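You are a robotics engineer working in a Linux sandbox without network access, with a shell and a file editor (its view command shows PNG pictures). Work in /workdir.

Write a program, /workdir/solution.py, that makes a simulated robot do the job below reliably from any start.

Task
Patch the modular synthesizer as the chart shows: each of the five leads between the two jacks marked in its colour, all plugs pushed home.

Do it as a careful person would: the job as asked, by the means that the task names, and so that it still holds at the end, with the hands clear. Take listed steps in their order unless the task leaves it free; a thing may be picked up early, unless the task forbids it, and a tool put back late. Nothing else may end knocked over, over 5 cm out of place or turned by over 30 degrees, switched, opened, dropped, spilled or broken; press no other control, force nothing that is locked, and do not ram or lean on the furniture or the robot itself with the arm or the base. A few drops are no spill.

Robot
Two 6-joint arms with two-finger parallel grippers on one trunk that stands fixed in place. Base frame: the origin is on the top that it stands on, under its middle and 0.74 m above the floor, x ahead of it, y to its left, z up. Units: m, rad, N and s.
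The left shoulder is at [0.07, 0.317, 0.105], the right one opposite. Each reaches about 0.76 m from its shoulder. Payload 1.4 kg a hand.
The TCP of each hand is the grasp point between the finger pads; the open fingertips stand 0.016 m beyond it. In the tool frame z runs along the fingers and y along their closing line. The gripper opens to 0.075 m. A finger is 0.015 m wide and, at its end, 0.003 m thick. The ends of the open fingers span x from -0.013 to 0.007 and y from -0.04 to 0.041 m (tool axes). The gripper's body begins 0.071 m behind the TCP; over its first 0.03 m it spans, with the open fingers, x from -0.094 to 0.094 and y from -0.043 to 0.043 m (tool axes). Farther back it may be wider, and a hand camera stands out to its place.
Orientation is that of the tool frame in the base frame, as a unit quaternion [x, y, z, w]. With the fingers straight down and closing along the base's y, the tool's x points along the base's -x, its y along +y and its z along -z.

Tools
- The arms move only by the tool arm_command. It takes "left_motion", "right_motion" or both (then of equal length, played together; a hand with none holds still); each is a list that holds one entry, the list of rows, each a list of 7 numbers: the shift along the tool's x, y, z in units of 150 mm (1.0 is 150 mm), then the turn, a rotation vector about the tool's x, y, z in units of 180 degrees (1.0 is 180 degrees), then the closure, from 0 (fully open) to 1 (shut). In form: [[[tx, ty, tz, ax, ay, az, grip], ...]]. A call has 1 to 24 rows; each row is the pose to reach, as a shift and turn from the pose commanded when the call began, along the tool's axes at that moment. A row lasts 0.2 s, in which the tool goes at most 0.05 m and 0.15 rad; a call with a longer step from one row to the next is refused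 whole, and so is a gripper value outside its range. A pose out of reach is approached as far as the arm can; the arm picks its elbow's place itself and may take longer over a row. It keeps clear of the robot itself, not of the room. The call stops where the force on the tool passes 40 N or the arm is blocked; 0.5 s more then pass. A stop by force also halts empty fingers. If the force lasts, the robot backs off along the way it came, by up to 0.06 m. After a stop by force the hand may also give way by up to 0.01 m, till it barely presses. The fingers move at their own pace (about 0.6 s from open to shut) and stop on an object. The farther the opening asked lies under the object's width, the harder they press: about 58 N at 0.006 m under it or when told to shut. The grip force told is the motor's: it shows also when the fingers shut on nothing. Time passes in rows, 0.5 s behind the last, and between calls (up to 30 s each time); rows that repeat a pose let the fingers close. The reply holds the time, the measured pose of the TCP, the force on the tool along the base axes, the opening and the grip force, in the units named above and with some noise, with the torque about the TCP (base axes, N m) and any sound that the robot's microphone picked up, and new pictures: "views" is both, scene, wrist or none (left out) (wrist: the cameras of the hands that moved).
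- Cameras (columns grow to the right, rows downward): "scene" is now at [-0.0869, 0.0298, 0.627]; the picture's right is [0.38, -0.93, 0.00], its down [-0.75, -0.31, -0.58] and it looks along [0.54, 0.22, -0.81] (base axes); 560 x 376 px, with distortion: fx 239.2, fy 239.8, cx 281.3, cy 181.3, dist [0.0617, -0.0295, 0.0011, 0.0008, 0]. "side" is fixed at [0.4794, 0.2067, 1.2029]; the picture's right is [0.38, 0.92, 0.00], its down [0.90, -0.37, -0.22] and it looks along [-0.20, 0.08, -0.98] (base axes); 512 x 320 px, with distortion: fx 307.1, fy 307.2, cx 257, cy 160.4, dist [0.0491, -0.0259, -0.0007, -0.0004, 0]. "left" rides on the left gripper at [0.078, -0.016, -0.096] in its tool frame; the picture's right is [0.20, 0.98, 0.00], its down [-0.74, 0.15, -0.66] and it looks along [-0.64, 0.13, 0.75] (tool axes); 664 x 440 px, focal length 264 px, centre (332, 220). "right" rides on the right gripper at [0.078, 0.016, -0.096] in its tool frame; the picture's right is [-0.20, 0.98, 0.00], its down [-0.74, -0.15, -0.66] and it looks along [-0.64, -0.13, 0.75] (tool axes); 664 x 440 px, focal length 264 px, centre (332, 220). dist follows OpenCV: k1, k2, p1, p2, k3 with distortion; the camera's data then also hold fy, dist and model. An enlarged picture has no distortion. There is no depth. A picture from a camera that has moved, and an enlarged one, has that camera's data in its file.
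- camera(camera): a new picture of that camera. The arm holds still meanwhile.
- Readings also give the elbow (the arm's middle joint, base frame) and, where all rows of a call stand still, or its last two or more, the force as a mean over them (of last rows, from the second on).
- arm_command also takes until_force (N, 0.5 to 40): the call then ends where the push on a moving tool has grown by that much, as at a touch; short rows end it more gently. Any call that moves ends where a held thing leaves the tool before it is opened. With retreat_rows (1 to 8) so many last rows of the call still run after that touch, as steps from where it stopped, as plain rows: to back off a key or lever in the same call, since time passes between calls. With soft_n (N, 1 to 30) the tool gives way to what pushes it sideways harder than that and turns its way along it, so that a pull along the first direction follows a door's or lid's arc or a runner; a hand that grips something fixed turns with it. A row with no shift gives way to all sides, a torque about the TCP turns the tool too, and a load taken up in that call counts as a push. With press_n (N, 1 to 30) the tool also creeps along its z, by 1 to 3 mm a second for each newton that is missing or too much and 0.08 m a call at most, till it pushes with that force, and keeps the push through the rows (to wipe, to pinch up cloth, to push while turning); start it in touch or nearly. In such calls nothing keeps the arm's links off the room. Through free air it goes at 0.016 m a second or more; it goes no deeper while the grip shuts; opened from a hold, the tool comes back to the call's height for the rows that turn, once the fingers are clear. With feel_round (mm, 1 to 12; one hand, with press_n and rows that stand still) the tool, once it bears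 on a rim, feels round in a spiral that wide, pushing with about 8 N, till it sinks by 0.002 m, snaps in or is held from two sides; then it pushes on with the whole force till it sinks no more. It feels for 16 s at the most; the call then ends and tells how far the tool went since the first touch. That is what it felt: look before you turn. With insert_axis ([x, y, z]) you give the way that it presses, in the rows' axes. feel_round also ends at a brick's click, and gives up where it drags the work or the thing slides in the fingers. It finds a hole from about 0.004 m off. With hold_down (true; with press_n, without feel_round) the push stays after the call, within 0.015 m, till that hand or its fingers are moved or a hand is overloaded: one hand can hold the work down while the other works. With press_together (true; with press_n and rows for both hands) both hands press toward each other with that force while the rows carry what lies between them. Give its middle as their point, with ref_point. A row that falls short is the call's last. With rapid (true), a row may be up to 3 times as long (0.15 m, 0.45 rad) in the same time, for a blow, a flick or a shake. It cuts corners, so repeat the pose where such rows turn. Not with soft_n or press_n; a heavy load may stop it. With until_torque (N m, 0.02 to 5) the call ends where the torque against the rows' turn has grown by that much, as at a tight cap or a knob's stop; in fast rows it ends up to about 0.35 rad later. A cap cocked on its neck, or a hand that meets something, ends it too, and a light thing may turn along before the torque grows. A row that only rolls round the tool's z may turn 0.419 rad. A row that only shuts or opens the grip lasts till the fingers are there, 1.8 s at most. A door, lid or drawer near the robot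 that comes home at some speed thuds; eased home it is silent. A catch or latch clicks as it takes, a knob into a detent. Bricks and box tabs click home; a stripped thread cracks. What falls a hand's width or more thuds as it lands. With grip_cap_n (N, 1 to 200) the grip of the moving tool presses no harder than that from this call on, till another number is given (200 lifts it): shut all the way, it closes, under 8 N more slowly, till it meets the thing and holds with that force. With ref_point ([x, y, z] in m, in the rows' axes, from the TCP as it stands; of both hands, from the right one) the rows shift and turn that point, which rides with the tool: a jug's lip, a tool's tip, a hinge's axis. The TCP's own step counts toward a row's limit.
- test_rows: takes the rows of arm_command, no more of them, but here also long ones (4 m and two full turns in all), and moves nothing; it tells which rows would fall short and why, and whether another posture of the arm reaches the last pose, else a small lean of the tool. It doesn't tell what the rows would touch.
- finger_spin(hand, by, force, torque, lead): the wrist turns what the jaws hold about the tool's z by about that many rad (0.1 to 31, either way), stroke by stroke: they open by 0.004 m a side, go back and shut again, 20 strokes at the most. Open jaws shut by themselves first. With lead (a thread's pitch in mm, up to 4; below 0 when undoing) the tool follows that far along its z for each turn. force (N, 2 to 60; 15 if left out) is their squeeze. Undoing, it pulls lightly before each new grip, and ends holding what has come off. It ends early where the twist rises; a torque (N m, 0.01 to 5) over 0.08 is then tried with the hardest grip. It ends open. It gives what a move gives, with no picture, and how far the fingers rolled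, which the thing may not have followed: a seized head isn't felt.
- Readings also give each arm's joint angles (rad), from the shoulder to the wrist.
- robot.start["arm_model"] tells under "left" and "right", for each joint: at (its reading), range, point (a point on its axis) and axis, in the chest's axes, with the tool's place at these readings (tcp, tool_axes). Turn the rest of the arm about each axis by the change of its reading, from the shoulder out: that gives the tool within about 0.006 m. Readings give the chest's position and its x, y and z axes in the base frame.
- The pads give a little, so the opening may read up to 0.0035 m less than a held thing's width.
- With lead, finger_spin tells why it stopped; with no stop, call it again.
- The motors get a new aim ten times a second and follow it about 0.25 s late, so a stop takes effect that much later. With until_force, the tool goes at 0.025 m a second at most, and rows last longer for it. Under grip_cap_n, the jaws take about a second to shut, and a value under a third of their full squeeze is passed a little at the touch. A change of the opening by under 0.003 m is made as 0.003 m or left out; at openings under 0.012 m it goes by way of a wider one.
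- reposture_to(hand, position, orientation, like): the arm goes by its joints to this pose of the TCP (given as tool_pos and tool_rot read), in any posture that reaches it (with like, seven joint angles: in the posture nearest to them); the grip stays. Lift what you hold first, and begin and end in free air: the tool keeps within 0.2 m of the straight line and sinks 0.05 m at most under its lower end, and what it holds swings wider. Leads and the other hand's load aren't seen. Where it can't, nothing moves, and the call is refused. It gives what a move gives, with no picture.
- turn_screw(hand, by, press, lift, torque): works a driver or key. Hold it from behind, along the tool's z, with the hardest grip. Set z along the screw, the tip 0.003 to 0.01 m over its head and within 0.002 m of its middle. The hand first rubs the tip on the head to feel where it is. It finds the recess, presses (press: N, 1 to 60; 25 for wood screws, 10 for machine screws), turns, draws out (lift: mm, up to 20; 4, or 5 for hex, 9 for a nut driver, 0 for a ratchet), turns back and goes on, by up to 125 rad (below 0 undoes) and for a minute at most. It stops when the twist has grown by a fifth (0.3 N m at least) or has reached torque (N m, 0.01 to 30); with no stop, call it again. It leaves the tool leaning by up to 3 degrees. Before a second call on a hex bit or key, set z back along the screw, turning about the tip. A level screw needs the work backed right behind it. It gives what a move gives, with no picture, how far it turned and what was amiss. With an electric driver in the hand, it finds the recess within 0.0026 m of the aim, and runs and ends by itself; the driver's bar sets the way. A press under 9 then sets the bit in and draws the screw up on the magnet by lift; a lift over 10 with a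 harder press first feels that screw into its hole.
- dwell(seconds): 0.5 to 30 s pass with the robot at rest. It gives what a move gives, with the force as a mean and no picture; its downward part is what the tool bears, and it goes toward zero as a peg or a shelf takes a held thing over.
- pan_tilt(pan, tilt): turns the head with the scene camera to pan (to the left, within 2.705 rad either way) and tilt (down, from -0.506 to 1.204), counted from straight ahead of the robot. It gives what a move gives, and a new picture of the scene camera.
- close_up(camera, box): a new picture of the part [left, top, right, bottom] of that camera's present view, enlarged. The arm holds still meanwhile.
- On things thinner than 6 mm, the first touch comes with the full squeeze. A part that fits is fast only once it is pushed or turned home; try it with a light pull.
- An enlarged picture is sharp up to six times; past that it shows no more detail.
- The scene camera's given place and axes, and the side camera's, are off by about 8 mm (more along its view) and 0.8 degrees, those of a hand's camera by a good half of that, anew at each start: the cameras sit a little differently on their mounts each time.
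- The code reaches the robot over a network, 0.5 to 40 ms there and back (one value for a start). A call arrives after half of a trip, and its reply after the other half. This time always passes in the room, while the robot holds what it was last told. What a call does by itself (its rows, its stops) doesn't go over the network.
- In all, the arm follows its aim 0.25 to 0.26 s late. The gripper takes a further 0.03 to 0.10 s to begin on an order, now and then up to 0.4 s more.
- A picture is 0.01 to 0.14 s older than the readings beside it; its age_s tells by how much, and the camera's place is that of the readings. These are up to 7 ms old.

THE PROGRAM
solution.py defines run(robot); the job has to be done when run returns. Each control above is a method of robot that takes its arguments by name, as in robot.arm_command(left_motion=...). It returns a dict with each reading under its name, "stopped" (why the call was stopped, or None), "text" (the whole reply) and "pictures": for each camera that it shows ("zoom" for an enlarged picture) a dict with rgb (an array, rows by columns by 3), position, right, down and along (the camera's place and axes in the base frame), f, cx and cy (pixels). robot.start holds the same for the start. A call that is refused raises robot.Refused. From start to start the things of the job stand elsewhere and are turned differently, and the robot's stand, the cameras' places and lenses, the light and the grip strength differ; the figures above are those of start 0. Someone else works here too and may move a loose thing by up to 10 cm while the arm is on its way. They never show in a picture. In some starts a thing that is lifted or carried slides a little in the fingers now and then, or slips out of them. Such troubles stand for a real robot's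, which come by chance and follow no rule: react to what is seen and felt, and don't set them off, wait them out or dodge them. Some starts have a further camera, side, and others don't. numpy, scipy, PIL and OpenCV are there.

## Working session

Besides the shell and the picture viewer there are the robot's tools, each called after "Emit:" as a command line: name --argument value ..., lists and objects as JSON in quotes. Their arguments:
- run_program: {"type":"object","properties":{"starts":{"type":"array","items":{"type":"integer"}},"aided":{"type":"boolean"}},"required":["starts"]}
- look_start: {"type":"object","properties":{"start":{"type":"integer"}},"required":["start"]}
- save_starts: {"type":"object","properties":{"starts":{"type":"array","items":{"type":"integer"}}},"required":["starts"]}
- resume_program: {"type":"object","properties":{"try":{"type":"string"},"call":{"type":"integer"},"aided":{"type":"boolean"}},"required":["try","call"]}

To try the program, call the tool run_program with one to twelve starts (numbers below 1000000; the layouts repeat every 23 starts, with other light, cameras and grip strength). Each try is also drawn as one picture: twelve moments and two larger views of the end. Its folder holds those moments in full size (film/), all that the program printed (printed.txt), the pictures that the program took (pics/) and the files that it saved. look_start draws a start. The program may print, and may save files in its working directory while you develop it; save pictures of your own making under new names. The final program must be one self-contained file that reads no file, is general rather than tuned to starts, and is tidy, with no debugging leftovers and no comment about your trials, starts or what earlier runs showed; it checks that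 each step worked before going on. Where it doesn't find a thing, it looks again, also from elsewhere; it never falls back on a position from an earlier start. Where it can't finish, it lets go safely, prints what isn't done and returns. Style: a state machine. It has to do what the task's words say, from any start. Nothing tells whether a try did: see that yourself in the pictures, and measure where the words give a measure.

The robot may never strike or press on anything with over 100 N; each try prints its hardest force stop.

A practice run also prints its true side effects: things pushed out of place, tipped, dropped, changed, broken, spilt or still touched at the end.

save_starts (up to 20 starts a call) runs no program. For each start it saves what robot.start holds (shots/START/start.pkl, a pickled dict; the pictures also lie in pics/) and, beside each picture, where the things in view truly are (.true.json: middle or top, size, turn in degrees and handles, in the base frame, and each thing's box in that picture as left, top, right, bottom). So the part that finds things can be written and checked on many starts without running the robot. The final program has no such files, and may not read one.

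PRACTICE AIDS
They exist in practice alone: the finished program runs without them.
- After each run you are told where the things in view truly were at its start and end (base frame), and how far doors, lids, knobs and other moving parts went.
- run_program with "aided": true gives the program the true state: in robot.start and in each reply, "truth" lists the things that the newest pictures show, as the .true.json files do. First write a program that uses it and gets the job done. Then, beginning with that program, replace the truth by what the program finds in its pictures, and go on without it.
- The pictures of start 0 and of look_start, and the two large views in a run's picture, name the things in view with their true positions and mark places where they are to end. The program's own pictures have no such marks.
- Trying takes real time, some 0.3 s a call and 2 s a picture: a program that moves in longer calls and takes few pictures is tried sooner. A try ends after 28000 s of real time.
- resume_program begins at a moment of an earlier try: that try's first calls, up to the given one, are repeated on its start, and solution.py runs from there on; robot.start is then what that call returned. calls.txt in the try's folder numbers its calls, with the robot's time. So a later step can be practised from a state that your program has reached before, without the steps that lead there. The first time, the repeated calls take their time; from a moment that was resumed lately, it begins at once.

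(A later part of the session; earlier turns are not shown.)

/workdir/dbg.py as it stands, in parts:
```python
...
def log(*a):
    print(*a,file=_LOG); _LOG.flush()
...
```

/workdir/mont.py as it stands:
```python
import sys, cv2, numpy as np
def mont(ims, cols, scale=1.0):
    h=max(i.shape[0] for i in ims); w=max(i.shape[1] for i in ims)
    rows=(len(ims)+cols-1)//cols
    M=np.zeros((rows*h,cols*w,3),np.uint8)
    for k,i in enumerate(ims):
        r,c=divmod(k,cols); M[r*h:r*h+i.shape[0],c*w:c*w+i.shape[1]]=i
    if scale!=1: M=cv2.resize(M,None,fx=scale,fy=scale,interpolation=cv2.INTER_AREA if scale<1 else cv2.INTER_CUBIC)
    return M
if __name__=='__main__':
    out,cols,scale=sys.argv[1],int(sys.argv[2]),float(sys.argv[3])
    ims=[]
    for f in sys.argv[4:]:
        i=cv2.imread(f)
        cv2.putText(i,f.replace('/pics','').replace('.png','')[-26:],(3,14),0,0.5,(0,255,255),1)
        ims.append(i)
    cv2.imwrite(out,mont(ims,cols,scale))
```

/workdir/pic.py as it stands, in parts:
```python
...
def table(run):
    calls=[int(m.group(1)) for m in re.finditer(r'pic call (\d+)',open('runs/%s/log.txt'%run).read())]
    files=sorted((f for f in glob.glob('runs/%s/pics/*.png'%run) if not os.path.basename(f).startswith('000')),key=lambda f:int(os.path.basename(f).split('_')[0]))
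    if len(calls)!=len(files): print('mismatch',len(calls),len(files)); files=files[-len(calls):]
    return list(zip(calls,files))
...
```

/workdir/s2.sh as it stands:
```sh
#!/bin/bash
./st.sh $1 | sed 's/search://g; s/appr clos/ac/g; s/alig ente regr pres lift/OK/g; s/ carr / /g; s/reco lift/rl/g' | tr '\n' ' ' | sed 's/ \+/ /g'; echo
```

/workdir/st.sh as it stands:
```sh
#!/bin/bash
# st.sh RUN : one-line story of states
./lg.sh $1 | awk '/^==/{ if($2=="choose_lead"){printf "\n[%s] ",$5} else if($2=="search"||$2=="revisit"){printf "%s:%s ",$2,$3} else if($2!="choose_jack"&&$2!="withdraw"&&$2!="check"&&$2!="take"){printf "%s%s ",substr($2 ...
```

```bash
cd /workdir; cat src/f_room.py src/e_arm.py
```

```text
# ------------------------------------------------------------------ keeping clear of things

# The hand as spheres in the tool frame: a finger (x, z, radius) and the body (x, y, z, radius).
FINGER = np.array([(0.004, 0.013, 0.003), (-0.010, 0.013, 0.003), (0.003, -0.003, 0.005), (-0.016, -0.003, 0.005),
                   (0.001, -0.028, 0.009), (-0.030, -0.028, 0.009), (0.000, -0.056, 0.013), (-0.048, -0.054, 0.013),
                   (-0.082, -0.072, 0.012)])
BODY = np.array([(x, y, -0.094, 0.023) for x in (-0.012, -0.070) for y in (-0.022, 0.022)]
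                + [(-0.044, 0, -0.125, 0.042), (-0.044, 0, -0.166, 0.038)])
TABLE = (np.array([-0.08, -0.38]), np.array([0.53, 0.95]))
BENCH = (np.array([0.508, -0.2, -1.0]), np.array([2.0, 2.0, 0.135]))
KNOB_ROW, CORD_ZONE, CORD_LENGTH, BRUSH = 0.078, 0.13, 0.36, 0.005


def hand_spheres(arm, pose, opening):
    """Centres and radii of the spheres that cover a hand; the eight at the fingertips come first."""
    fingers = [(x, side * (opening / 2 + r), z, r) for x, z, r in FINGER for side in (-1, 1)]
    camera = [(*arm.mount.p, 0.017), (*(arm.mount.p + BODY[-2, :3]) / 2, 0.012)]
    spheres = np.r_[fingers, BODY, camera]
    return pose.out(spheres[:, :3]), spheres[:, 3]


class Cord:
    """The cord from a hand at `pose` to the lead's other end, which is `fixed` if that plug is seated.

    `winding` is the angle by which it is wound round the fingers.
    """

    def __init__(self, kin, pose, end, fixed, winding):
        self.kin, self.pose, self.end, self.fixed, self.winding = kin, pose, end, fixed, winding

    def moved(self, pose):
        turn = self.kin.facing(pose) - self.kin.facing(self.pose)
        orbit = wrap(bearing(self.end - pose.p) - bearing(self.end - self.pose.p))
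        return Cord(self.kin, pose, self.end, self.fixed, self.winding + turn - orbit)

    def strain(self, held):
        """By how much the cord is drawn out beyond a safe length."""
        plug = held.moved(self.pose)
        way = self.end - plug.point(PLUG_LENGTH)
        bends = np.arccos(np.clip([-plug.axis @ unit(way), -unit(way)[2]], -1, 1))
        wound = max(abs(self.winding) - 1.0 - 2.1 * abs(held.axis[0]), 0)
        needed = np.linalg.norm(way) + 0.018 * np.sum(bends - np.sin(bends)) + 0.03 * wound
        return self.fixed * max(needed - 0.8 * CORD_LENGTH, 0)


class Room:
    """Where the synthesizer, the chart and the seated plugs are, and how far the arms keep from them."""

    def __init__(self, arms):
        self.arms = arms
        self.panel = self.chart = None
        self.seated = {}

    def as_seen(self, panel):
        """The room, with the synthesizer and the chart moved to where a hand sees the panel."""
        room = copy(self)
        room.panel, room.chart = panel, panel * self.panel.inverse() * self.chart
        return room

    def shift(self, delta):
        self.panel, self.chart = self.panel.shifted(delta), self.chart.shifted(delta)

    def jack_point(self, jack, height=0.0):
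        return self.panel.out(jack_place(jack) + UP * height)

    def free_jacks(self):
        return [jack for jack in JACKS if jack not in self.seated]

    def level_at(self, point):
        """The height of what lies under a point."""
        x, y, _ = self.panel.into(point)
        return PANEL_Z if CASE_X[0] < x < CASE_X[1] and abs(y) < CASE_Y and point[2] > PANEL_Z - 0.008 else 0.0

    def chart_distance(self, points):
        return box_distance(self.chart.into(points), [-0.3, -0.216, -0.2], [0.17, 0.216, 0.006])

    def case_distance(self, points):
        return box_distance(self.panel.into(points), [CASE_X[0], -CASE_Y, -1.0], [CASE_X[1], CASE_Y, 0.002])

    def intrusion(self, plug):
        """How far, and which way, a plug that lies beside the case seems to be inside it."""
        if self.level_at(plug.middle):
            return np.zeros(3)
        ends = np.array([plug.point(SHAFT_LENGTH), plug.point(0.062)])
        normal = unit([(self.case_distance(plug.middle + step) - self.case_distance(plug.middle - step)) * (step[2] == 0)
                       for step in 0.001 * np.eye(3)])
        return -normal * max(BARREL_RADIUS - self.case_distance(ends).min(), 0)

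    def cord_distance(self, points):
        """The distance to the space over the panel that the cords of seated plugs may fill."""
        if not self.seated:
            return np.ones(len(points))
        places = np.array([jack_place(jack) for jack in self.seated])
        low, high = places.min(axis=0) - 0.06, places.max(axis=0) + [0.06, 0.06, CORD_ZONE]
        return box_distance(self.panel.into(points), low, high)

    def overhang(self, arm, pose):
        """How nearly the hand's camera is straight over seated plugs, where their cords rise."""
        offsets = [(self.jack_point(jack) - pose.out(arm.mount.p))[:2] for jack in self.seated]
        return sum(max(1 - np.linalg.norm(offset) / 0.07, 0) for offset in offsets)

    def may_hook(self, arm, pose):
        """Whether the hand's body or camera is so near that the loop of a patched cord could lie over it."""
        points, radii = hand_spheres(arm, pose, 0.0)
        spans = Counter()
        for jack, colour in self.seated.items():
            spans[colour] += np.linalg.norm(points - self.jack_point(jack, 0.045), axis=1)[-8:] - radii[-8:]
        return any(span.min() < CORD_LENGTH + 0.04 for colour, span in spans.items()
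                   if list(self.seated.values()).count(colour) == 2)

    def distance(self, points, ignore=None):
        """The distance to the nearest thing that stands on the table or beside it."""
        distances = [box_distance(points, *BENCH), rod_distance(points, 0 * UP, UP) - 0.04]
        if self.panel is not None:
            local = self.panel.into(points)
            knobs = box_distance(local, [KNOB_ROW - 0.011, -0.135, 0], [KNOB_ROW + 0.011, 0.135, 0.015])
            distances += [knobs, self.chart_distance(points)]
            distances += [rod_distance(local, jack_place(jack), jack_place(jack) + 0.04 * UP) - BARREL_RADIUS
                          for jack in self.seated if jack != ignore]
        return np.min(distances, axis=0)

    def in_sight(self, eye, places, height):
        """Which places lie on the table (height 0) or the panel, with neither chart nor case in front of them."""
        def crosses(frame, low, high):
            a, b = frame.into(eye), frame.into(places)
            share = a[2] / np.where(b[..., 2] == a[2], 1e-9, a[2] - b[..., 2])
            at = (a + share[..., None] * (b - a))[..., :2]
            return (share > 0) & (share < 1.15) & np.all((at > low) & (at < high), axis=-1)

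        on_case = crosses(self.panel, [CASE_X[0], -CASE_Y], [CASE_X[1], CASE_Y])
        if height:
            return on_case
        on_table = np.all((places[..., :2] > TABLE[0]) & (places[..., :2] < TABLE[1]), axis=-1)
        return on_table & ~on_case & ~crosses(self.chart, [-0.13, -0.2], [0.16, 0.2])

    def loose_plugs(self, view, colour, centre, half, known=None):
        """The plugs of a colour that lie about within `half` of `centre`, or near a `known` one; the clearest first."""
        def apart(plug, point):
            return np.linalg.norm(np.cross(point - plug.middle, unit(plug.middle - view.pose.p)))

        plugs = [plug for height in (0.0, PANEL_Z) for plug in
                 lying_plugs(view, colour, centre, half, height, lambda p: self.in_sight(view.pose.p, p, height))]
        if known is not None:
            plugs.append(tracked_plug(view, known, self.level_at(known.middle)))
        standing = [self.jack_point(jack, 0.0175) for jack in self.seated if self.seated[jack] == colour]
        loose = []
        for plug in sorted(plugs, key=lambda p: -p.score):
            if plug.score > 0.45 and self.case_distance(plug.middle) > -0.02 \
                    and all(apart(plug, point) > 0.022 + 0.015 * plug.axis[2] ** 2 for point in standing) \
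                    and all(apart(plug, other.middle) > 0.012 for other in loose):
                loose.append(plug)
        return loose

    def clutter(self, view, colour):
        """Places on the table where a picture shows leads of other colours."""
        places = grid(*(np.arange(low, high, 0.004) for low, high in zip(*TABLE)))
        pixels = view.project(places)
        others = sum(member for other, member in colour_maps(view).items() if other != colour)
        return places[(view.sample(others, pixels) > 0.5) & view.inside(pixels) & self.in_sight(view.pose.p, places, 0)]

    def clearance(self, arm, pose, opening, held=None, touching=False, ignore=None, reach=0.0):
        """The least gap between the arm at this pose and anything else; negative if its slack is less than `reach`.

        `held` is a plug in the tool frame. With `touching`, the fingertips may rest on the table or the panel,
        and brush a side of the case.
        """
        if arm.kin.slack(pose) < reach:
            return -1.0
        _, elbow, fore, wrist = arm.kin.links(arm.kin.joints(pose))
        motor = wrist + 0.072 * unit(np.cross(wrist - fore, np.cross(UP, wrist - arm.kin.base)))
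        points, radii = hand_spheres(arm, pose, opening)
        points, radii = np.r_[points, np.linspace(fore, elbow, 5), [motor]], np.r_[radii, np.full(6, 0.037)]
        if held is not None:
            points = np.r_[points, pose.out([held.tip, held.middle, held.point(PLUG_LENGTH)])]
            radii = np.r_[radii, 0.003, BARREL_RADIUS, 0.003]
        ground = points[:, 2].copy() if self.panel is None else np.minimum(points[:, 2], self.case_distance(points))
        if touching:
            ground[:8] = 1.0 if self.level_at(pose.p) else self.case_distance(points[:8]) + BRUSH
        gaps = [ground, self.distance(points, ignore)]
        for other in self.arms:
            if other is not arm:
                joints = [*other.kin.links(other.kin.joints(other.pose)), other.pose.p]
                gaps += [rod_distance(points, a, b) - 0.08 for a, b in zip(joints, joints[1:])]
        return float((np.min(gaps, axis=0) - radii).min())

    def route(self, arm, goal, held=None, cord=None):
        """Poses that lead from the arm's aim to the goal with the most room, and the least gap on the way."""
        kin, start = arm.kin, arm.kin.eased(arm.aim, 0.0) or arm.pose

        def raised(pose, height, reach):
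            offset = (pose.p - kin.base) * [1, 1, 0]
            p = kin.base + unit(offset) * np.clip(np.linalg.norm(offset), 0.2 * (reach < 1), reach)
            return kin.eased(Pose(p + UP * max(height, pose.p[2]), pose.R), 0.07)

        options = [[]]
        for height in (0.11, 0.16, 0.21, 0.27):
            first, last = raised(start, height, 1.0), raised(goal, height, 1.0)
            options += [[first], [first, last], [first, raised(start, height, 0.27), raised(goal, height, 0.27), last]]
        best = (np.inf, None, -1.0)
        for vias in options:
            if all(via is not None for via in vias):
                path = kin.sweep([start, *vias, goal])
                cost, least, trailing = 0.0, np.inf, cord
                for before, pose in zip([start] + path, path):
                    points, radii = hand_spheres(arm, pose, arm.jaws)
                    swept = np.linalg.norm(points - hand_spheres(arm, before, arm.jaws)[0], axis=1)
                    gap = max(self.clearance(arm, pose, arm.jaws, held), -0.05)
                    among_cords = np.clip(1 - (self.cord_distance(points) - radii) / 0.02, 0, 2)
                    trailing = trailing and trailing.moved(pose)
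                    taut = trailing.strain(held) if trailing else 0.0
                    tight = 600 * max(0.025 - gap, 0) + 8000 * max(0.008 - gap, 0)
                    cost += swept.max() * (1 + tight + 400 * taut) + 6 * (swept * among_cords).max()
                    least = min(least, gap)
                    if cost > best[0]:
                        break
                else:
                    best = (cost, path, least)
        return best[1:]


# ------------------------------------------------------------------ the arms

FULL_OPENING = 0.075
# The joints' stiffness in N m/rad, and by what share the links bend beyond what the joints read.
JOINT_STIFFNESS, UNREAD_FLEX = np.array([80.0, 80.0, 80.0, 10.0, 10.0, 10.0]), 0.3
# The spheres (x, y, z, radius) round the left hand that the robot keeps off its own arm.
GUARD_SPHERES = np.array([(0.0744, -0.0194, -0.1431, 0.0572), (-0.029, 0.0, -0.0484, 0.0859)])
# Changes that may bring a pose within reach, the least first: a tilt and a shift outwards, and a twist.
EASINGS = sorted(product(np.radians(np.arange(0, 61, 3)), np.arange(0, 0.07, 0.01), (0.0, -0.15, 0.15)),
                 key=lambda change: change[0] + 12 * change[1] + 4 * abs(change[2]))


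class Hitch(Exception):
    """A step did not work out."""


class Snag(Hitch):
    """Something holds back the hand of the arm that is given."""


class Kinematics:
    """Closed-form kinematics of one arm, from the model that the robot gives."""

    def __init__(self, start, side):
        model, used = start["arm_model"][side], [0, 1, 3, 4, 5, 6]
        chest = Pose(start["chest position"], np.transpose(start["chest axes"]))
        self.level = np.array([0, 0, np.pi / 2, 0, np.pi / 2, 0])
        self.range = np.array(model["range"])[used]
        chain, points, axes = chest, [], []
        for k, angle in zip(used, self.level):
            point, axis = np.array(model["point"][k]), unit(model["axis"][k])
            points.append(chain.out(point))
            axes.append(chain.R @ axis)
            R = exp_rot(axis * (angle - model["at"][k]))
            chain = chain * Pose(point - R @ point, R)
        tool = chain * Pose(model["tcp"], Rotation.from_matrix(np.transpose(model["tool_axes"])).as_matrix())
        wrist = np.array([points[4][0], points[4][1], points[5][2]])
        self.base, self.wrist, self.tool_R = points[0] * [1, 1, 0], tool.into(wrist), tool.R
        self.shoulder = (points[1] - self.base)[[0, 2]]
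        self.upper, self.fore = (points[2] - points[1])[[0, 2]], (points[3] - points[2])[[0, 2]]
        self.link = wrist[0] - points[3][0]
        self.signs = np.sign([axes[0][2], 1, 1, 1, axes[4][2], axes[5][0]])
        self.guard = GUARD_SPHERES * [1, 1 if side == "left" else -1, 1, 1]

    def outward(self, point):
        return bearing(np.asarray(point) - self.base)

    def facing(self, pose):
        """The bearing of the hand's camera side, counted without a jump over the wrist's whole range."""
        outward = self.outward(pose.out(self.wrist))
        return outward + (bearing(pose.R[:, 0]) - outward) % (2 * np.pi)

    def radius(self, point):
        return float(np.hypot(*(point - self.base)[:2]))

    def joints(self, pose):
        """The joint angles for a tool pose, limits not applied; the arm is stretched towards one that is too far."""
        wrist = pose.out(self.wrist) - self.base
        turn = bearing(wrist)
        c, s = np.cos(turn), np.sin(turn)
        R = np.array([[c, s, 0], [-s, c, 0], [0, 0, 1]]) @ pose.R @ self.tool_R.T
        pitch, yaw = np.arctan2(-R[2, 0], R[0, 0]), np.arcsin(np.clip(R[1, 0], -1, 1))
        roll = np.arctan2(-R[1, 2], R[1, 1])
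        reach = np.array([np.hypot(*wrist[:2]), wrist[2]]) - self.shoulder \
            - self.link * np.array([np.cos(pitch), -np.sin(pitch)])
        a, b = np.hypot(*self.upper), np.hypot(*self.fore)
        d = np.clip(np.hypot(*reach), abs(a - b) + 0.001, a + b - 0.001)
        reach = d * unit(reach)
        upper = np.arctan2(reach[0], reach[1]) - np.arccos((a * a + d * d - b * b) / (2 * a * d))
        rest = reach - a * np.array([np.sin(upper), np.cos(upper)])
        fore = np.arctan2(rest[0], rest[1]) - np.arctan2(*self.fore)
        upper -= np.arctan2(*self.upper)
        return self.level + self.signs * [turn, upper, fore - upper, pitch - fore, yaw, roll]

    def links(self, q):
        """The places of shoulder, elbow, the forearm's end and the wrist at these joint angles."""
        turn, *bends = (self.signs * (q - self.level))[:4]
        points = [self.shoulder]
        for (x, z), angle in zip((self.upper, self.fore, (self.link, 0.0)), np.cumsum(bends)):
            c, s = np.cos(angle), np.sin(angle)
            points.append(points[-1] + [c * x + s * z, c * z - s * x])
        return self.base + np.array(points) @ [heading(turn), UP]

    def tool(self, q):
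        a = self.signs * (q - self.level)
        R = Rotation.from_euler("ZYZ", [a[0], a[1:4].sum(), a[4]]).as_matrix() @ exp_rot([a[5], 0, 0]) @ self.tool_R
        return Pose(self.links(q)[-1] - R @ self.wrist, R)

    def sweep(self, corners):
        """Poses a few centimetres apart that lead through the corners, by even turns of the joints."""
        joints, path = [self.joints(pose) for pose in corners], []
        for a, b in zip(joints, joints[1:]):
            n = int(np.abs((b - a) * [3, 3, 3, 2, 2, 1]).max() / 0.2) + 1
            path += [self.tool(a + (b - a) * k / n) for k in range(1, n + 1)]
        return path[:-1] + corners[-1:]

    def slack(self, pose):
        """How far a pose is within reach: rad to a joint's limit, or tenths of a metre to the arm's own body."""
        q = self.joints(pose)
        slack = min((q - self.range[:, 0]).min(), (self.range[:, 1] - q).min())
        if slack < -0.2:
            return float(slack)
        centres, (shoulder, elbow, _, wrist) = pose.out(self.guard[:, :3]), self.links(q)
        if np.linalg.norm(wrist - pose.out(self.wrist)) > 1e-4:
            return -1.0
        gaps = np.minimum(rod_distance(centres, self.base, self.base + 0.075 * UP) - 0.05,
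                          rod_distance(centres, shoulder, elbow) - 0.0202) - self.guard[:, 3]
        return float(min(slack, 10 * gaps.min()))

    def eased(self, pose, slack=0.05):
        """The pose, changed as little as it takes to reach it; None if nothing helps."""
        out = heading(self.outward(pose.out(self.wrist)))
        for tilt, shift, twist in EASINGS:
            eased = Pose(pose.p + shift * out, exp_rot(np.cross(out, UP) * tilt) @ pose.R @ exp_rot(UP * twist))
            if self.slack(eased) > slack:
                return eased
        return None

    def loaded(self, pose, point, force):
        """The command under which the soft joints keep the tool at `pose` while its `point` pushes with `force`."""
        q = self.joints(pose)
        torque = np.array([(self.tool(q + dq).out(point) - pose.out(point)) @ force for dq in 1e-5 * np.eye(6)]) / 1e-5
        return self.tool(q + (1 + UNREAD_FLEX) * torque / JOINT_STIFFNESS)


class Arm:
    """One arm with its hand camera.

    `aim` is the commanded tool pose and `pose` the measured one; `snapped` is set when a plug is heard to snap home.
    `mount` is the camera's pose in the tool frame.
    """

    def __init__(self, robot, side):
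        self.robot, self.side = robot, side
        self.kin = Kinematics(robot.start, side)
        self.absorb(robot.start)
        self.aim, self.jaws, self.snapped = self.pose, FULL_OPENING, False
        pictures = robot.start["pictures"]
        self.lens = View((pictures if side in pictures else robot.camera(camera=side)["pictures"])[side])
        self.mount, self.calibrated = self.pose.inverse() * self.lens.pose, False
        self.calibrate(self.lens)

    def calibrate(self, view):
        """Unless it is done, correct the camera's place, and a view's with it, by where that view shows the open fingers."""
        view.pose = self.mount
        offset = None if self.calibrated else fingers_offset(view, self.opening)
        if offset is not None:
            self.mount, self.calibrated = self.mount.shifted(-offset), True
        view.pose = self.pose * self.mount

    def absorb(self, reply):
        side = self.side
        self.reply = reply
        self.pose = Pose(reply[side + "_tool_pos"], Rotation.from_quat(reply[side + "_tool_rot"]).as_matrix())
        self.opening, self.force = reply[side + "_opening"], float(np.linalg.norm(reply[side + "_contact_force"]))

    def motion(self, poses):
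        closure = float(np.clip(1 - self.jaws / FULL_OPENING, 0, 1))
        steps = [self.aim.inverse() * pose for pose in poses]
        return {self.side + "_motion": [[[*map(float, s.p / 0.15), *map(float, log_rot(s.R) / np.pi), closure]
                                         for s in steps]]}

    def reaches(self, poses):
        return "fall short" not in self.robot.test_rows(**self.motion(poses))["text"]

    def follow(self, poses, step=0.025, turn=0.1, hold=0, **options):
        """Go through the poses on straight lines, in rows of at most `step` and `turn`."""
        rows, last = [], self.aim
        for pose in poses:
            shift, twist = pose.p - last.p, log_rot(last.R.T @ pose.R)
            n = max(1, int(np.ceil(max(np.linalg.norm(shift) / step, np.linalg.norm(twist) / turn))))
            rows += [Pose(last.p + shift * k / n, last.R @ exp_rot(twist * k / n)) for k in range(1, n + 1)]
            last = pose
        rows += [last] * hold
        for k in range(0, len(rows), 24):
            self.absorb(self.robot.arm_command(**self.motion(rows[k:k + 24]), **options))
            self.aim, text = rows[k:k + 24][-1], self.reply["text"]
            self.snapped |= "snap" in text
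            if "commanded pose is now the measured" in text:
                reason = self.reply["stopped"]
                self.settle()
                raise Hitch(reason)
            if "out of reach" in text:
                self.settle()
                break

    def settle(self):
        """Command the pose that the arm has, after a call that left its command somewhere else."""
        reply, side, self.aim = self.reply, self.side, self.pose
        with suppress(self.robot.Refused):
            self.absorb(self.robot.reposture_to(hand=side, position=reply[side + "_tool_pos"],
                                                orientation=reply[side + "_tool_rot"], like=reply[side + "_joint angles"]))

    def go(self, pose, **options):
        self.follow([pose], **options)

    def shift(self, delta, **options):
        self.go(self.aim.shifted(delta), **options)

    def corrected(self, target):
        """The command, moved by what the measured pose lacks of the target."""
        lag = self.aim.p - self.pose.p
        return Pose(target.p + unit(lag) * min(np.linalg.norm(lag), 0.012), target.R @ self.pose.R.T @ self.aim.R)

    def lag(self, direction, point=np.zeros(3)):
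        """How far a point of the tool trails its command."""
        return float((self.aim.out(point) - self.pose.out(point)) @ direction)

    def bear(self, rest, point, way, ahead, force):
        """Exert a force along `way` at a point of the tool that is `ahead` of the command `rest`; tells how far it is then."""
        self.go(self.kin.loaded(rest.shifted(way * ahead), point, force * way), step=0.004, turn=0.04)
        return (self.pose.out(point) - rest.out(point)) @ way - UNREAD_FLEX * self.lag(way, point)

    def set_jaws(self, opening, **options):
        self.jaws = opening
        self.go(self.aim, **options)

    def look(self, centre=None, zoom=1.0):
        """A picture of the hand camera, enlarged about a point if one is given."""
        self.lens.pose = self.pose * self.mount
        if centre is None:
            view = View(self.robot.camera(camera=self.side)["pictures"][self.side])
        else:
            view = enlarge(self.robot, self.side, self.lens, centre, zoom)
        view.pose = self.lens.pose
        return view


def enlarge(robot, camera, lens, centre, zoom):
    half = lens.size / (2.0 * zoom)
    middle = np.clip(lens.project(centre), half, lens.size - half)
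    box = [float(v) for v in np.r_[middle - half, middle + half]]
    return View(robot.close_up(camera=camera, box=box)["pictures"]["zoom"])


class Head:
    """The scene camera on its pan and tilt mount."""

    def __init__(self, robot):
        self.robot = robot
        self.lens = View(robot.start["pictures"]["scene"])

    def look(self, centre, radius):
        """An undistorted picture of what lies within `radius` of a point; turns the head if it has to."""
        sight = np.asarray(centre) - self.lens.pose.p
        half = self.lens.f * radius / np.linalg.norm(sight)
        if not self.lens.inside(self.lens.project(centre), min(1.3 * half, 0.4 * self.lens.size[1])):
            tilt = min(np.arctan2(-sight[2], np.hypot(*sight[:2])), 1.2)
            self.lens = View(self.robot.pan_tilt(pan=bearing(sight), tilt=float(tilt))["pictures"]["scene"])
        return enlarge(self.robot, "scene", self.lens, centre, max(self.lens.size[1] / (2 * half), 1.05))
```

```bash
cd /workdir; for s in 34 35 38 39 40 41 43 44 45 46 47 55; do echo "--- $s"; ./s2.sh 038_start$s | cut -c1-1800; done
```

```text
--- 34
surv [4] yellow ac turn24 turn42 take49 OK [77] yellow ac turn92 turn115 take135 OK [174] purple ac lay_188 ac turn215 turn237 take253 OK [285] purple ac turn306 turn333 take375 OK [410] green ac turn456 turn477 take493 OK [530] green ac turn552 turn585 take602 OK [635] blue ac turn652 turn679 take693 OK [730] blue ac turn757 turn791 take812 OK [850] red ac turn871 turn896 take908 OK [940] red ac turn966 turn1000 take1018 OK [1062] insp [1074] fini 
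--- 35
surv [4] yellow ac lay_16 ac turn43 turn59 take65 OK [92] yellow ac turn107 turn125 take142 OK [171] purple ac lay_185 ac turn224 turn245 take260 OK [293] purple ac turn318 turn344 take375 OK [406] green ac turn428 turn457 take471 OK [501] green ac turn530 turn552 take570 OK [606] blue ac turn626 turn661 <<SNAG>> reco <<SNAG>> rl <<SNAG>> shed lift [686] insp [719] blue ac turn739 turn759 take772 OK [807] blue ac turn837 turn866 take881 OK [913] red ac turn934 turn956 take969 OK [1008] red ac turn1035 turn1057 take1072 OK [1103] insp [1118] fini 
--- 38
surv [4] yellow ac turn23 turn44 take53 OK [81] yellow appr yellow appr yellow ac turn103 turn125 take142 OK [176] purple ac turn193 <<the plug has slipped>> rl [229] insp [266] purple ac turn293 turn321 take336 OK [373] purple ac turn398 turn427 take464 alig ente regr pres regr pres lift [512] green ac turn543 turn573 take588 OK [618] green ac turn648 turn687 take716 OK [747] blue ac turn763 turn794 take810 OK [844] blue ac turn877 turn913 take933 OK [963] red ac turn1009 turn1039 take1053 OK [1086] red ac turn1109 turn1149 take1166 OK [1203] insp [1216] fini 
--- 39
surv [5] yellow <<no plug found that can be ta>> rl [49] insp [52] yellow ac lay_82 ac turn105 turn123 take129 OK [156] yellow ac turn172 turn190 take208 OK [238] purple ac turn257 turn282 take298 OK [329] purple ac turn351 turn379 take420 turn424 take428 turn432 take434 alig back take442 alig ente feel back take459 alig ente feel back take478 <<too many tries to meet the j>> reco lay_481 lift [497] insp [506] purple ac turn530 turn555 take589 OK [623] green ac turn644 turn670 take685 OK [718] green ac turn747 turn769 take787 OK [816] blue ac turn834 turn859 take872 OK [907] blue ac turn932 turn967 take987 OK <<SNAG>> shed lift [1026] insp [1056] red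 ac turn1072 turn1099 take1112 alig ente regr pres regr pres lift [1158] red ac turn1186 turn1207 take1225 OK [1255] insp [1270] fini 
--- 40
surv [5] yellow ac turn25 turn48 take56 OK [85] yellow ac turn102 turn124 take143 OK [174] purple ac lay_187 ac turn215 turn244 take261 OK [298] purple ac turn317 turn342 take402 OK [433] green ac turn456 turn486 take501 OK [533] green ac <<no plug seen in the hand>> reco lay_583 lift [597] insp [602] green ac turn621 turn651 turn672 take703 turn707 take712 turn716 take720 OK [749] blue ac turn767 turn803 take823 OK [861] blue ac turn886 turn919 take939 OK [974] red ac turn1027 turn1064 take1078 OK [1111] red appr red <<no plug found that can be ta>> rl [1377] insp [1380] red <<no plug found that can be ta>> rl [1501] insp [1504] revisit:green regr <<row 1 : the force on the too>> rl [1529] insp [1547] revisit:green regr pres lift [1583] red <<no plug found that can be ta>> rl [1737] insp [1740] red <<no plug found that can be ta>> 
--- 41
surv [4] yellow ac turn25 turn45 take53 OK [79] yellow ac turn95 turn114 take132 OK [165] purple ac turn184 turn211 take229 OK [261] purple ac turn282 turn304 <<the plug has slipped>> reco <<row 1 : the held thing left >> rl [311] insp [320] purple ac turn347 turn374 take408 OK [444] green ac turn473 turn504 take520 OK [553] green ac turn578 turn612 take632 OK [660] blue ac turn678 turn711 take726 OK [757] blue ac turn779 turn813 turn831 take850 OK [880] red ac turn922 turn952 take966 OK [999] red ac turn1027 turn1066 take1086 alig ente feel regr pres free lift [1150] revisit:red regr pres free lift [1203] revisit:red regr pres free lift [1270] revisit:red regr pres lift [1300] insp [1315] fini 
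--- 43
surv [5] yellow ac lay_19 ac turn46 turn66 take72 OK [102] yellow ac turn119 turn142 take159 OK [193] purple ac ac <<row 2 : the held thing left >> rl [242] insp [270] purple ac turn303 turn332 take347 OK [377] purple ac turn394 turn423 take453 OK [487] green ac turn510 <<the plug has slipped>> rl [547] insp [553] revisit:purple regr pres regr pres lift [601] green ac turn643 turn676 take693 OK [725] green appr green appr green appr green ac appr green appr green ac appr green <<too many tries to find the p>> rl [926] insp [930] green appr green appr green appr green appr green appr green appr green <<too many tries to find the p>> rl [1096] insp [1100] green appr appr green ac appr green ac appr appr green <<no plug found that can be ta>> rl [1337] insp [1340] blue ac turn1362 turn1383 take1398 OK [1433] blue ac turn1460 turn1492 take1513 OK [1548] red ac turn1569 turn1599 take1614 OK [1649] red ac turn1671 turn1696 take1711 OK [1743] green ac ac <<row 3 : the held thing left >> rl [1806] insp [1814] green ac ac ac appr ac ac ac appr ac appr appr <<too many tries to reach the >> rl [1946] insp [1951] green ac appr ac appr ac ac appr ac appr appr appr <<too many tries to reach the >> rl [2134] insp [2139] green ac ac appr appr ac ac appr ac ac ac appr <<too many tries to reach the >> rl [2322] insp [2327] green appr ac appr ac ac 
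--- 44
surv [4] yellow ac lay_16 ac turn44 turn66 take73 OK [101] yellow ac turn115 turn139 take159 alig ente feel regr pres lift [198] purple ac turn237 turn262 take280 OK [310] purple ac turn331 turn362 take403 alig ente regr pres regr pres regr pres regr pres lift [478] green ac turn507 turn533 take546 OK [578] green ac ac turn621 turn646 take663 OK [697] blue ac turn713 turn745 take760 OK [792] blue ac turn816 turn841 take861 OK [892] red ac turn914 <<row 1 : the held thing left >> rl [919] insp [922] red ac turn936 turn960 take973 OK [1005] red ac turn1032 turn1056 take1074 OK [1106] insp [1122] fini 
--- 45
surv [5] yellow ac turn25 turn47 take55 OK [87] yellow ac turn102 turn127 take143 OK [175] purple ac turn192 turn220 take235 OK [265] purple ac turn282 turn312 take340 OK [371] green ac turn392 turn422 take435 OK [465] green ac turn494 turn516 take534 OK [563] blue appr ac lay_589 ac turn631 turn660 take674 OK [705] blue ac turn726 turn762 take782 OK [810] red ac turn869 turn888 lay_888 appr ac turn930 turn952 take968 OK [1002] red ac turn1051 turn1088 take1105 OK [1139] insp [1147] fini 
--- 46
surv [4] yellow ac lay_16 ac turn43 turn62 take71 OK [99] yellow ac turn118 turn139 take158 OK [189] purple ac lay_201 appr ac turn232 turn261 take278 OK [309] purple ac turn329 <<SNAG>> reco lay_338 lift [348] insp [380] purple ac turn421 turn442 take490 OK [527] green ac turn549 turn579 take593 OK [623] green ac turn654 turn690 take720 OK [749] blue ac turn766 turn794 take806 OK [837] blue ac turn864 turn888 take906 OK [940] red ac turn978 turn1008 take1021 OK [1050] red ac ac lay_1090 ac turn1113 turn1155 take1183 OK [1213] insp [1227] fini 
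--- 47
surv [5] yellow ac turn26 turn46 take53 OK [84] yellow ac turn99 turn119 take137 OK [169] purple ac lay_182 appr ac turn224 turn246 take265 OK [302] purple ac turn330 turn358 take399 alig ente regr pres regr pres regr pres lift [458] green ac turn481 turn511 take524 OK [558] green ac turn584 turn618 take649 OK [679] blue ac turn698 turn723 take734 OK [767] blue ac turn801 turn832 take853 OK [885] red ac turn908 turn932 take944 OK [981] red ac turn1010 turn1042 take1070 OK [1109] insp [1123] revisit:purple regr pres lift [1172] insp [1197] fini 
--- 55
surv [4] yellow ac turn23 turn49 take55 OK [80] yellow ac turn100 <<no plug seen in the hand>> reco lay_119 lift [129] insp [137] yellow appr yellow ac turn159 turn179 take199 OK [232] purple ac lay_244 ac turn283 turn310 take326 OK [355] purple ac turn376 turn404 take444 OK [478] green ac turn505 turn532 take545 OK [576] green ac ac lay_619 ac turn639 turn665 take681 OK [718] blue ac lay_748 ac turn792 turn823 take840 OK [879] blue ac turn902 turn932 turn950 take970 alig ente feel back take987 turn991 take994 OK [1026] red ac turn1048 turn1074 take1087 OK [1118] red ac turn1145 turn1170 take1185 OK [1216] insp [1233] fini 
```

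```bash
cd /workdir; ls runs/038_start38 | grep -v state_ | head -20; ls runs/038_start38/film; cat pic.py; cat dbg.py
```

```text
calls.txt
film
film.png
log.txt
pics
printed.txt
solution.py
00_0s.png
01_47s.png
02_80s.png
03_129s.png
04_203s.png
05_281s.png
06_428s.png
07_559s.png
08_688s.png
09_848s.png
10_991s.png
11_1178s.png
# pic.py cols scale RUN:call[,call..] ...  -> v/a.png with the first picture at or after each call
import sys,glob,re,cv2,os
from mont import mont
def table(run):
    calls=[int(m.group(1)) for m in re.finditer(r'pic call (\d+)',open('runs/%s/log.txt'%run).read())]
    files=sorted((f for f in glob.glob('runs/%s/pics/*.png'%run) if not os.path.basename(f).startswith('000')),key=lambda f:int(os.path.basename(f).split('_')[0]))
    if len(calls)!=len(files): print('mismatch',len(calls),len(files)); files=files[-len(calls):]
    return list(zip(calls,files))
if __name__=='__main__':
    ims=[]
    for a in sys.argv[3:]:
        run,cs=a.split(':'); T=table(run)
        for c in cs.split(','):
            k,f=next((k,f) for k,f in T if k>=int(c)); i=cv2.imread(f); print(k,f)
            cv2.putText(i,'%s c%d'%(run[-7:],k),(3,22),0,0.8,(0,255,255),2); ims.append(i)
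    cv2.imwrite('v/a.png',mont(ims,int(sys.argv[1]),float(sys.argv[2])))


np.set_printoptions(precision=4,suppress=True,linewidth=220)
_LOG=open('log.txt','w')
def log(*a):
    print(*a,file=_LOG); _LOG.flush()
def things(r,name): return [t for t in r.get('truth',[]) if t['name']==name]
def extra(a): return [l.replace('hand out of reach, approached as far as the arm can','OOR')[:130] for l in a.reply['text'].split('\n') if not l.startswith(('left_','right_','chest','head ','time','stops so far')) and 'joints allow' not in l]
def say(a,tag=''):
    log('   ',a.side[0],tag,'t%.1f'%a.reply['time'],'p',a.pose.p.round(3),'z',a.pose.R[:,2].round(2),'f%d'%np.degrees(bearing(a.pose.R[:,0])),'err',np.round((a.pose.p-a.aim.p)*1e3,1),'F',np.array(a.reply[a.side+'_contact_force']),'o',a.opening,a.reply[a.side+'_grip_force'],*extra(a))
def true_panel(c,yaw):
    R=exp_rot(UP*np.radians(yaw+90)); return Pose(np.array([c[0],c[1],PANEL_Z])+R@[-0.028,0,0],R)
def ps(p): return None if p is None else '%s %s ax%s dir%d pitch%d s%.2f'%(p.colour,p.middle.round(4),p.axis.round(2),np.degrees(bearing(p.axis)),np.degrees(pitch_in_hand(p)),p.score)
_N=[0]; _LIMIT=[2000]
class Spy:
    def __init__(s,r): s.r=r; s.start=r.start; s.Refused=r.Refused; s.time=0
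    def __getattr__(s,n):
        def f(**k):
            if _N[0]>_LIMIT[0]: raise SystemError('call budget')
            rep=getattr(s.r,n)(**k); _N[0]+=1; s.time=rep.get('time',s.time)
            for c,p in (rep.get('pictures') or {}).items():
                log('      pic call',_N[0],n,k.get('camera',''),*[(t['name'][0],t['centre'],t['tilt']) for t in rep.get('truth',[]) if 'plug' in t['name'] and t['name'].startswith(str(_JOB[0].colour if _JOB else ''))])
            return rep
        return f
_JOB=[]
def _wrap(owner,name,show):
    f=owner[name] if isinstance(owner,dict) else getattr(owner,name)
    def g(*a,**k):
        r=f(*a,**k); show(r,*a,**k); return r
    g.__name__=name
    if isinstance(owner,dict): owner[name]=g
    else: setattr(owner,name,g)
_wrap(Arm,'follow',lambda r,a,*x,**k: say(a,'T' if k.get('turn')==0.145 else ''))
_wrap(Room,'loose_plugs',lambda r,*a,**k: log('      loose',[ps(p) for p in r]))
_wrap(Room,'route',lambda r,*a,**k: log('      route',r[0] and len(r[0]),'gap %.3f'%r[1],'top %.2f'%max(p.p[2] for p in r[0] or [a[2]])))
_wrap(globals(),'held_plug',lambda r,*a,**k: log('      held',ps(r),'tip',r.tip))
_wrap(globals(),'fit_panel',lambda r,*a,**k: log('      panel',r[0].p,np.degrees(log_rot(r[0].R)).round(1),len(r[1]),*([{k:round(float(v),2) for k,v in r[1].items()}] if len(a[2])==15 and a[3]==0.01 and _JOB[0].room.seated else [])))
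_wrap(globals(),'best_drop',lambda r,*a,**k: log('      drop',r and ps(a[2].moved(r))))
_wrap(globals(),'best_pivot',lambda r,*a,**k: log('      pivot',r and (r.spot.round(3),'push',int(np.degrees(bearing(r.push))),'slant',int(np.degrees(r.slant)),np.degrees(r.leans).round(),'L%.3f'%r.length,'strain %.3f w%d'%(a[3].moved(r.pose(0,-0.022)).strain(a[2]),np.degrees(a[3].moved(r.pose(0,-0.022)).winding)))))
_wrap(globals(),'best_stance',lambda r,*a,**k: log('      stance',a[5],'r%.3f'%a[1].kin.radius(a[2].out(jack_place(a[5]))),'pitch%d'%np.degrees(pitch_in_hand(a[3])),'%.2f'%r[0],r[1] is not None and int(np.degrees(bearing(r[1][:,0])))))
_wrap(globals(),'standing_plug',lambda r,*a,**k: log('      standing',a[3],'rise %.4f s%.2f'%(r.rise,r.score)))
_wrap(Job,'tip_over_jack',lambda r,j: log('      tip',(r*1e3).round(1),'tilt',np.degrees((j.left.pose.R@j.held.axis)@j.panel.R)[:2].round(1),'k%.1f'%(j.farther[2]*1e3)))
_wrap(Arm,'settle',lambda r,a: log('      settle'))
_wrap(globals(),'lookout',lambda r,*a: log('      lookout',a[2].round(2),r and r.p.round(2)))
_wrap(Arm,'reaches',lambda r,*a: r or log('      unreachable'))
_wrap(Job,'choose_grip',lambda r,j,*a,**k: log('      grip',r and (j.grip.arm.side,j.grip.to_insert,j.grip.at,np.round(np.array(j.grip.gaps)*1e3).tolist(),ps(j.grip.plug),j.grip.pose.R[:,2].round(2),int(np.degrees(bearing(j.grip.pose.R[:,0]))))))
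import pickle,io,base64,zlib,types
class _P(pickle.Pickler):
    def persistent_id(s,o):
        if isinstance(o,Spy): return 'robot'
        if isinstance(o,type) and globals().get(o.__name__) is o and o.__name__ in _OWN: return o.__name__
        if isinstance(o,np.ndarray) and o.size>50000: return 'big'
_OWN=('Job','Arm','Head','Room','Pose','View','Plug','Kinematics','Cord','Grip')
def snapshot(job,name):
    b=io.BytesIO(); _P(b).dump((job,name,_N[0])); open('state_%d_%s.pkl'%(_N[0],name),'wb').write(b.getvalue())
def restore(robot,blob):
    spy=Spy(robot); spy.time=robot.start.get('time',0)
    class U(pickle.Unpickler):
        def persistent_load(s,i): return spy if i=='robot' else None if i=='big' else globals()[i]
    job,name,_N[0]=U(io.BytesIO(zlib.decompress(base64.b64decode(blob)))).load(); _JOB[:]=[job]
    for a in job.room.arms: a.__dict__.setdefault('calibrated',False)
    for k in ('shunned_rots','shunned_spots'): job.__dict__.setdefault(k,[])
    return job,getattr(job,name)
def drive(job,state,until=None,hook=None,calls=1500):
    _JOB[:]=[job]; _LIMIT[0]=_N[0]+calls
    while state:
        snapshot(job,state.__name__)
        log('==',state.__name__,job.colour,'call',_N[0],'t%.0f'%job.robot.time)
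        name=state.__name__; t0=__import__('time').process_time()
        try: state=state()
        except (Hitch,job.robot.Refused) as e:
            t='SNAG' if isinstance(e,Snag) else str(e).replace('stopped in ','').replace('(left hand)','')
            log('HITCH',t); state=job.after(e)
        t0=__import__('time').process_time()-t0
        if t0>4: log('      cpu %.0f'%t0)
        if hook: hook(job,name)
        if until and until(job,name): break
    print('seated',len(job.room.seated),'home',len(job.home),'hitches',sum(job.hitches.values()))
def peek(job,name):
    if name=='lift_clear':
        job.head.look(job.room.panel.out([0.03,0,0.04]),0.24)
def jac(kin,q):
    p=kin.tool(q); J=np.zeros((6,6))
    for i in range(6):
        d=kin.tool(q+1e-5*np.eye(6)[i]); J[:,i]=np.r_[d.p-p.p,log_rot(d.R@p.R.T)]/1e-5
    return J
def jlog(a):
    q=np.array(a.reply[a.side+'_joint angles'])[[0,1,3,4,5,6]]; qm=a.kin.joints(a.pose); qc=a.kin.joints(a.aim)
    tau=jac(a.kin,qm).T@np.r_[a.force,a.reply[a.side+'_moment']]
    log('      J dq',((qc-qm)*1e3).round(1),'tau',tau.round(2),'M',a.reply[a.side+'_moment'],'qerr',((q-qm)*1e3).round(0))
_wrap(Job,'meet_case',lambda r,j,p,w: log('      wall %.1f slant %d'%((r.spot-p.spot)@p.push*1e3,np.degrees(r.slant))))
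_wrap(Job,'room_near',lambda r,j,a,p: r is j.room or log('      drift',((j.room.panel.into(p)-r.panel.into(p))*1e3).round(0)))
_wrap(globals(),'fingers_offset',lambda r,*a: log('      fingers',r is not None and (r*1e3).round(1)))
```

```bash
cd /workdir
python3 - <<E
import cv2,glob
from mont import mont
ims=[]
for s in (38,41,40,43):
    i=cv2.imread('runs/038_start%d/film.png'%s); print(i.shape)
E
python3 -c "
import cv2
i=cv2.imread('/workdir/runs/038_start38/film.png'); print(i.shape)"; ls runs/038_start38/pics | tail -5; cat t38.py
```

```text
(1000, 1280, 3)
(1000, 1280, 3)
(1000, 1280, 3)
(1000, 1280, 3)
(1000, 1280, 3)
992_zoom.png
993_left.json
993_left.png
997_left.json
997_left.png
import re,glob,sys,cv2,numpy as np
from pic import table
from mont import mont
col=sys.argv[1]; ims=[]
for d in sys.argv[2:]:
    run=d.split('/')[-1]
    L=open(d+'/log.txt').read().split('\n== ')
    ws=[k for k,b in enumerate(L) if b.startswith('withdraw '+col)]
    if len(ws)<2: continue
    k=ws[1]; call=int(L[k].split()[3])
    st=[b for b in L[:k] if 'stance' in b][-1]; pv=[b for b in L[:k] if '  pivot' in b][-1]
    print(run[4:],re.findall(r'stance (.*)',st)[0],re.findall(r"pivot \(array\(\[(.*?)\]\), 'push', (-?\d+).*?strain (\S+ w-?\d+)",pv)[0])
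    c,f=next((c,f) for c,f in table(run) if c>call and f.endswith('zoom.png')); i=cv2.imread(f)[60:330,60:480].copy()
    cv2.putText(i,'%s c%d'%(run[9:],c),(3,22),0,0.8,(0,255,255),2); ims.append(i)
cv2.imwrite('v/a.png',mont(ims,4,1.0))
```

View /workdir/runs/038_start38/film.png

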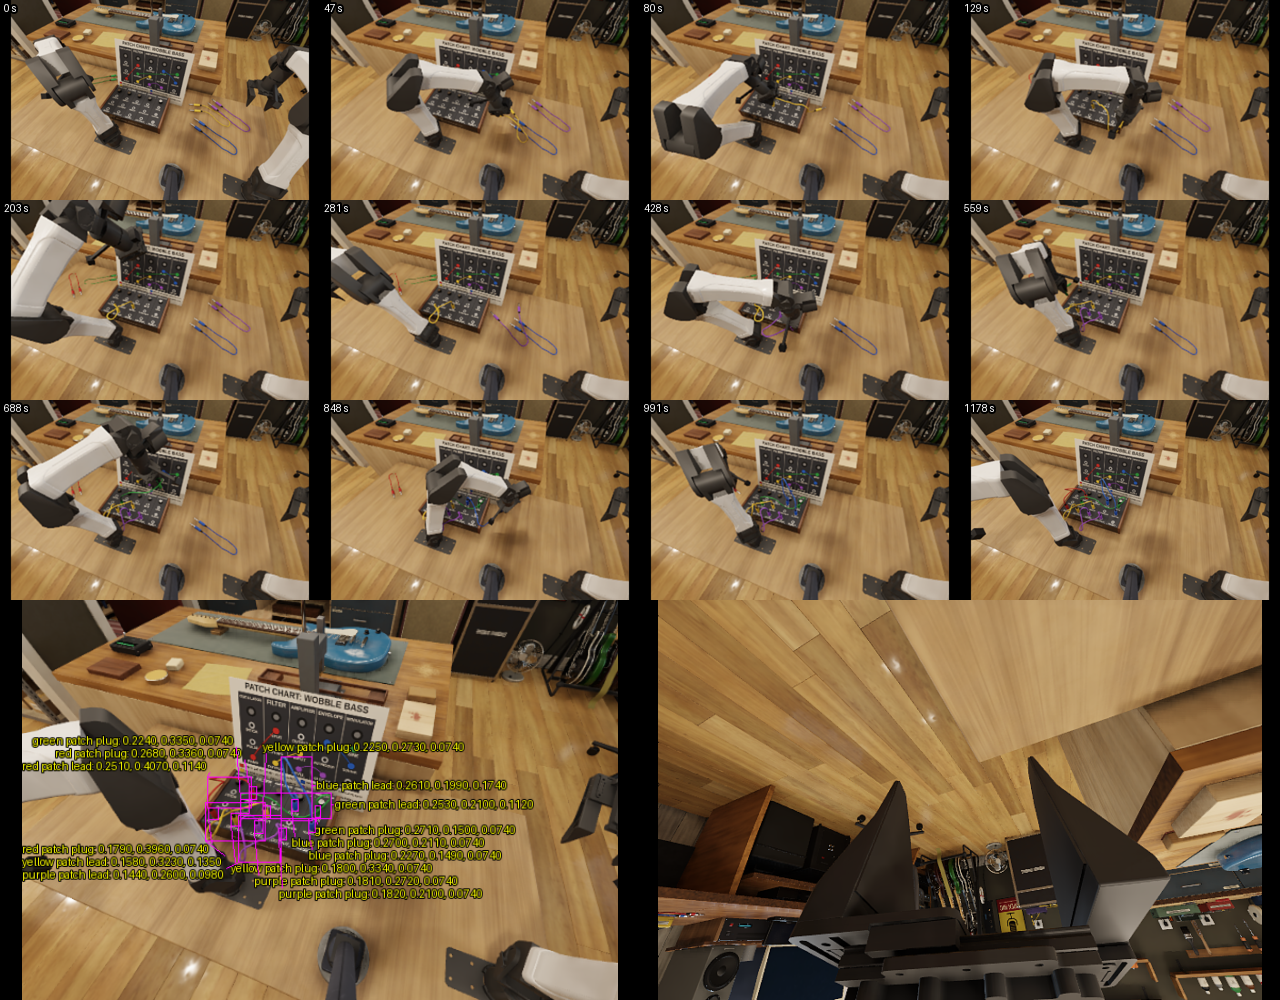

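```bash
cd /workdir; cat > t46.py <<'E'
import sys,cv2,glob
from mont import mont
ims=[]
for d in sys.argv[3:]:
    f=sorted(glob.glob(d+'/film/*.png'))[-1]; i=cv2.imread(f); 
    cv2.putText(i,d[-7:],(3,22),0,0.8,(0,255,255),2); ims.append(i)
print(i.shape)
cv2.imwrite('v/a.png',mont(ims,int(sys.argv[1]),float(sys.argv[2])))
E
cat > t47.py <<'E'
import sys,cv2,glob
from mont import mont
from pic import table
ims=[]
for d in sys.argv[3:]:
    run=d.split('/')[-1]
    L=open(d+'/log.txt').read().split('\n== ')
    b=[b for b in L if b.startswith('inspect')][-1]; call=int(b.split()[3])
    c,f=next((c,f) for c,f in table(run) if c>call and f.endswith('zoom.png')); i=cv2.imread(f)
    cv2.putText(i,d[-7:]+' c%d'%c,(3,22),0,0.8,(0,255,255),2); ims.append(i)
cv2.imwrite('v/a.png',mont(ims,int(sys.argv[1]),float(sys.argv[2])))
E
python3 t47.py 3 0.95 runs/038_start*
```

```text
(no output)
```

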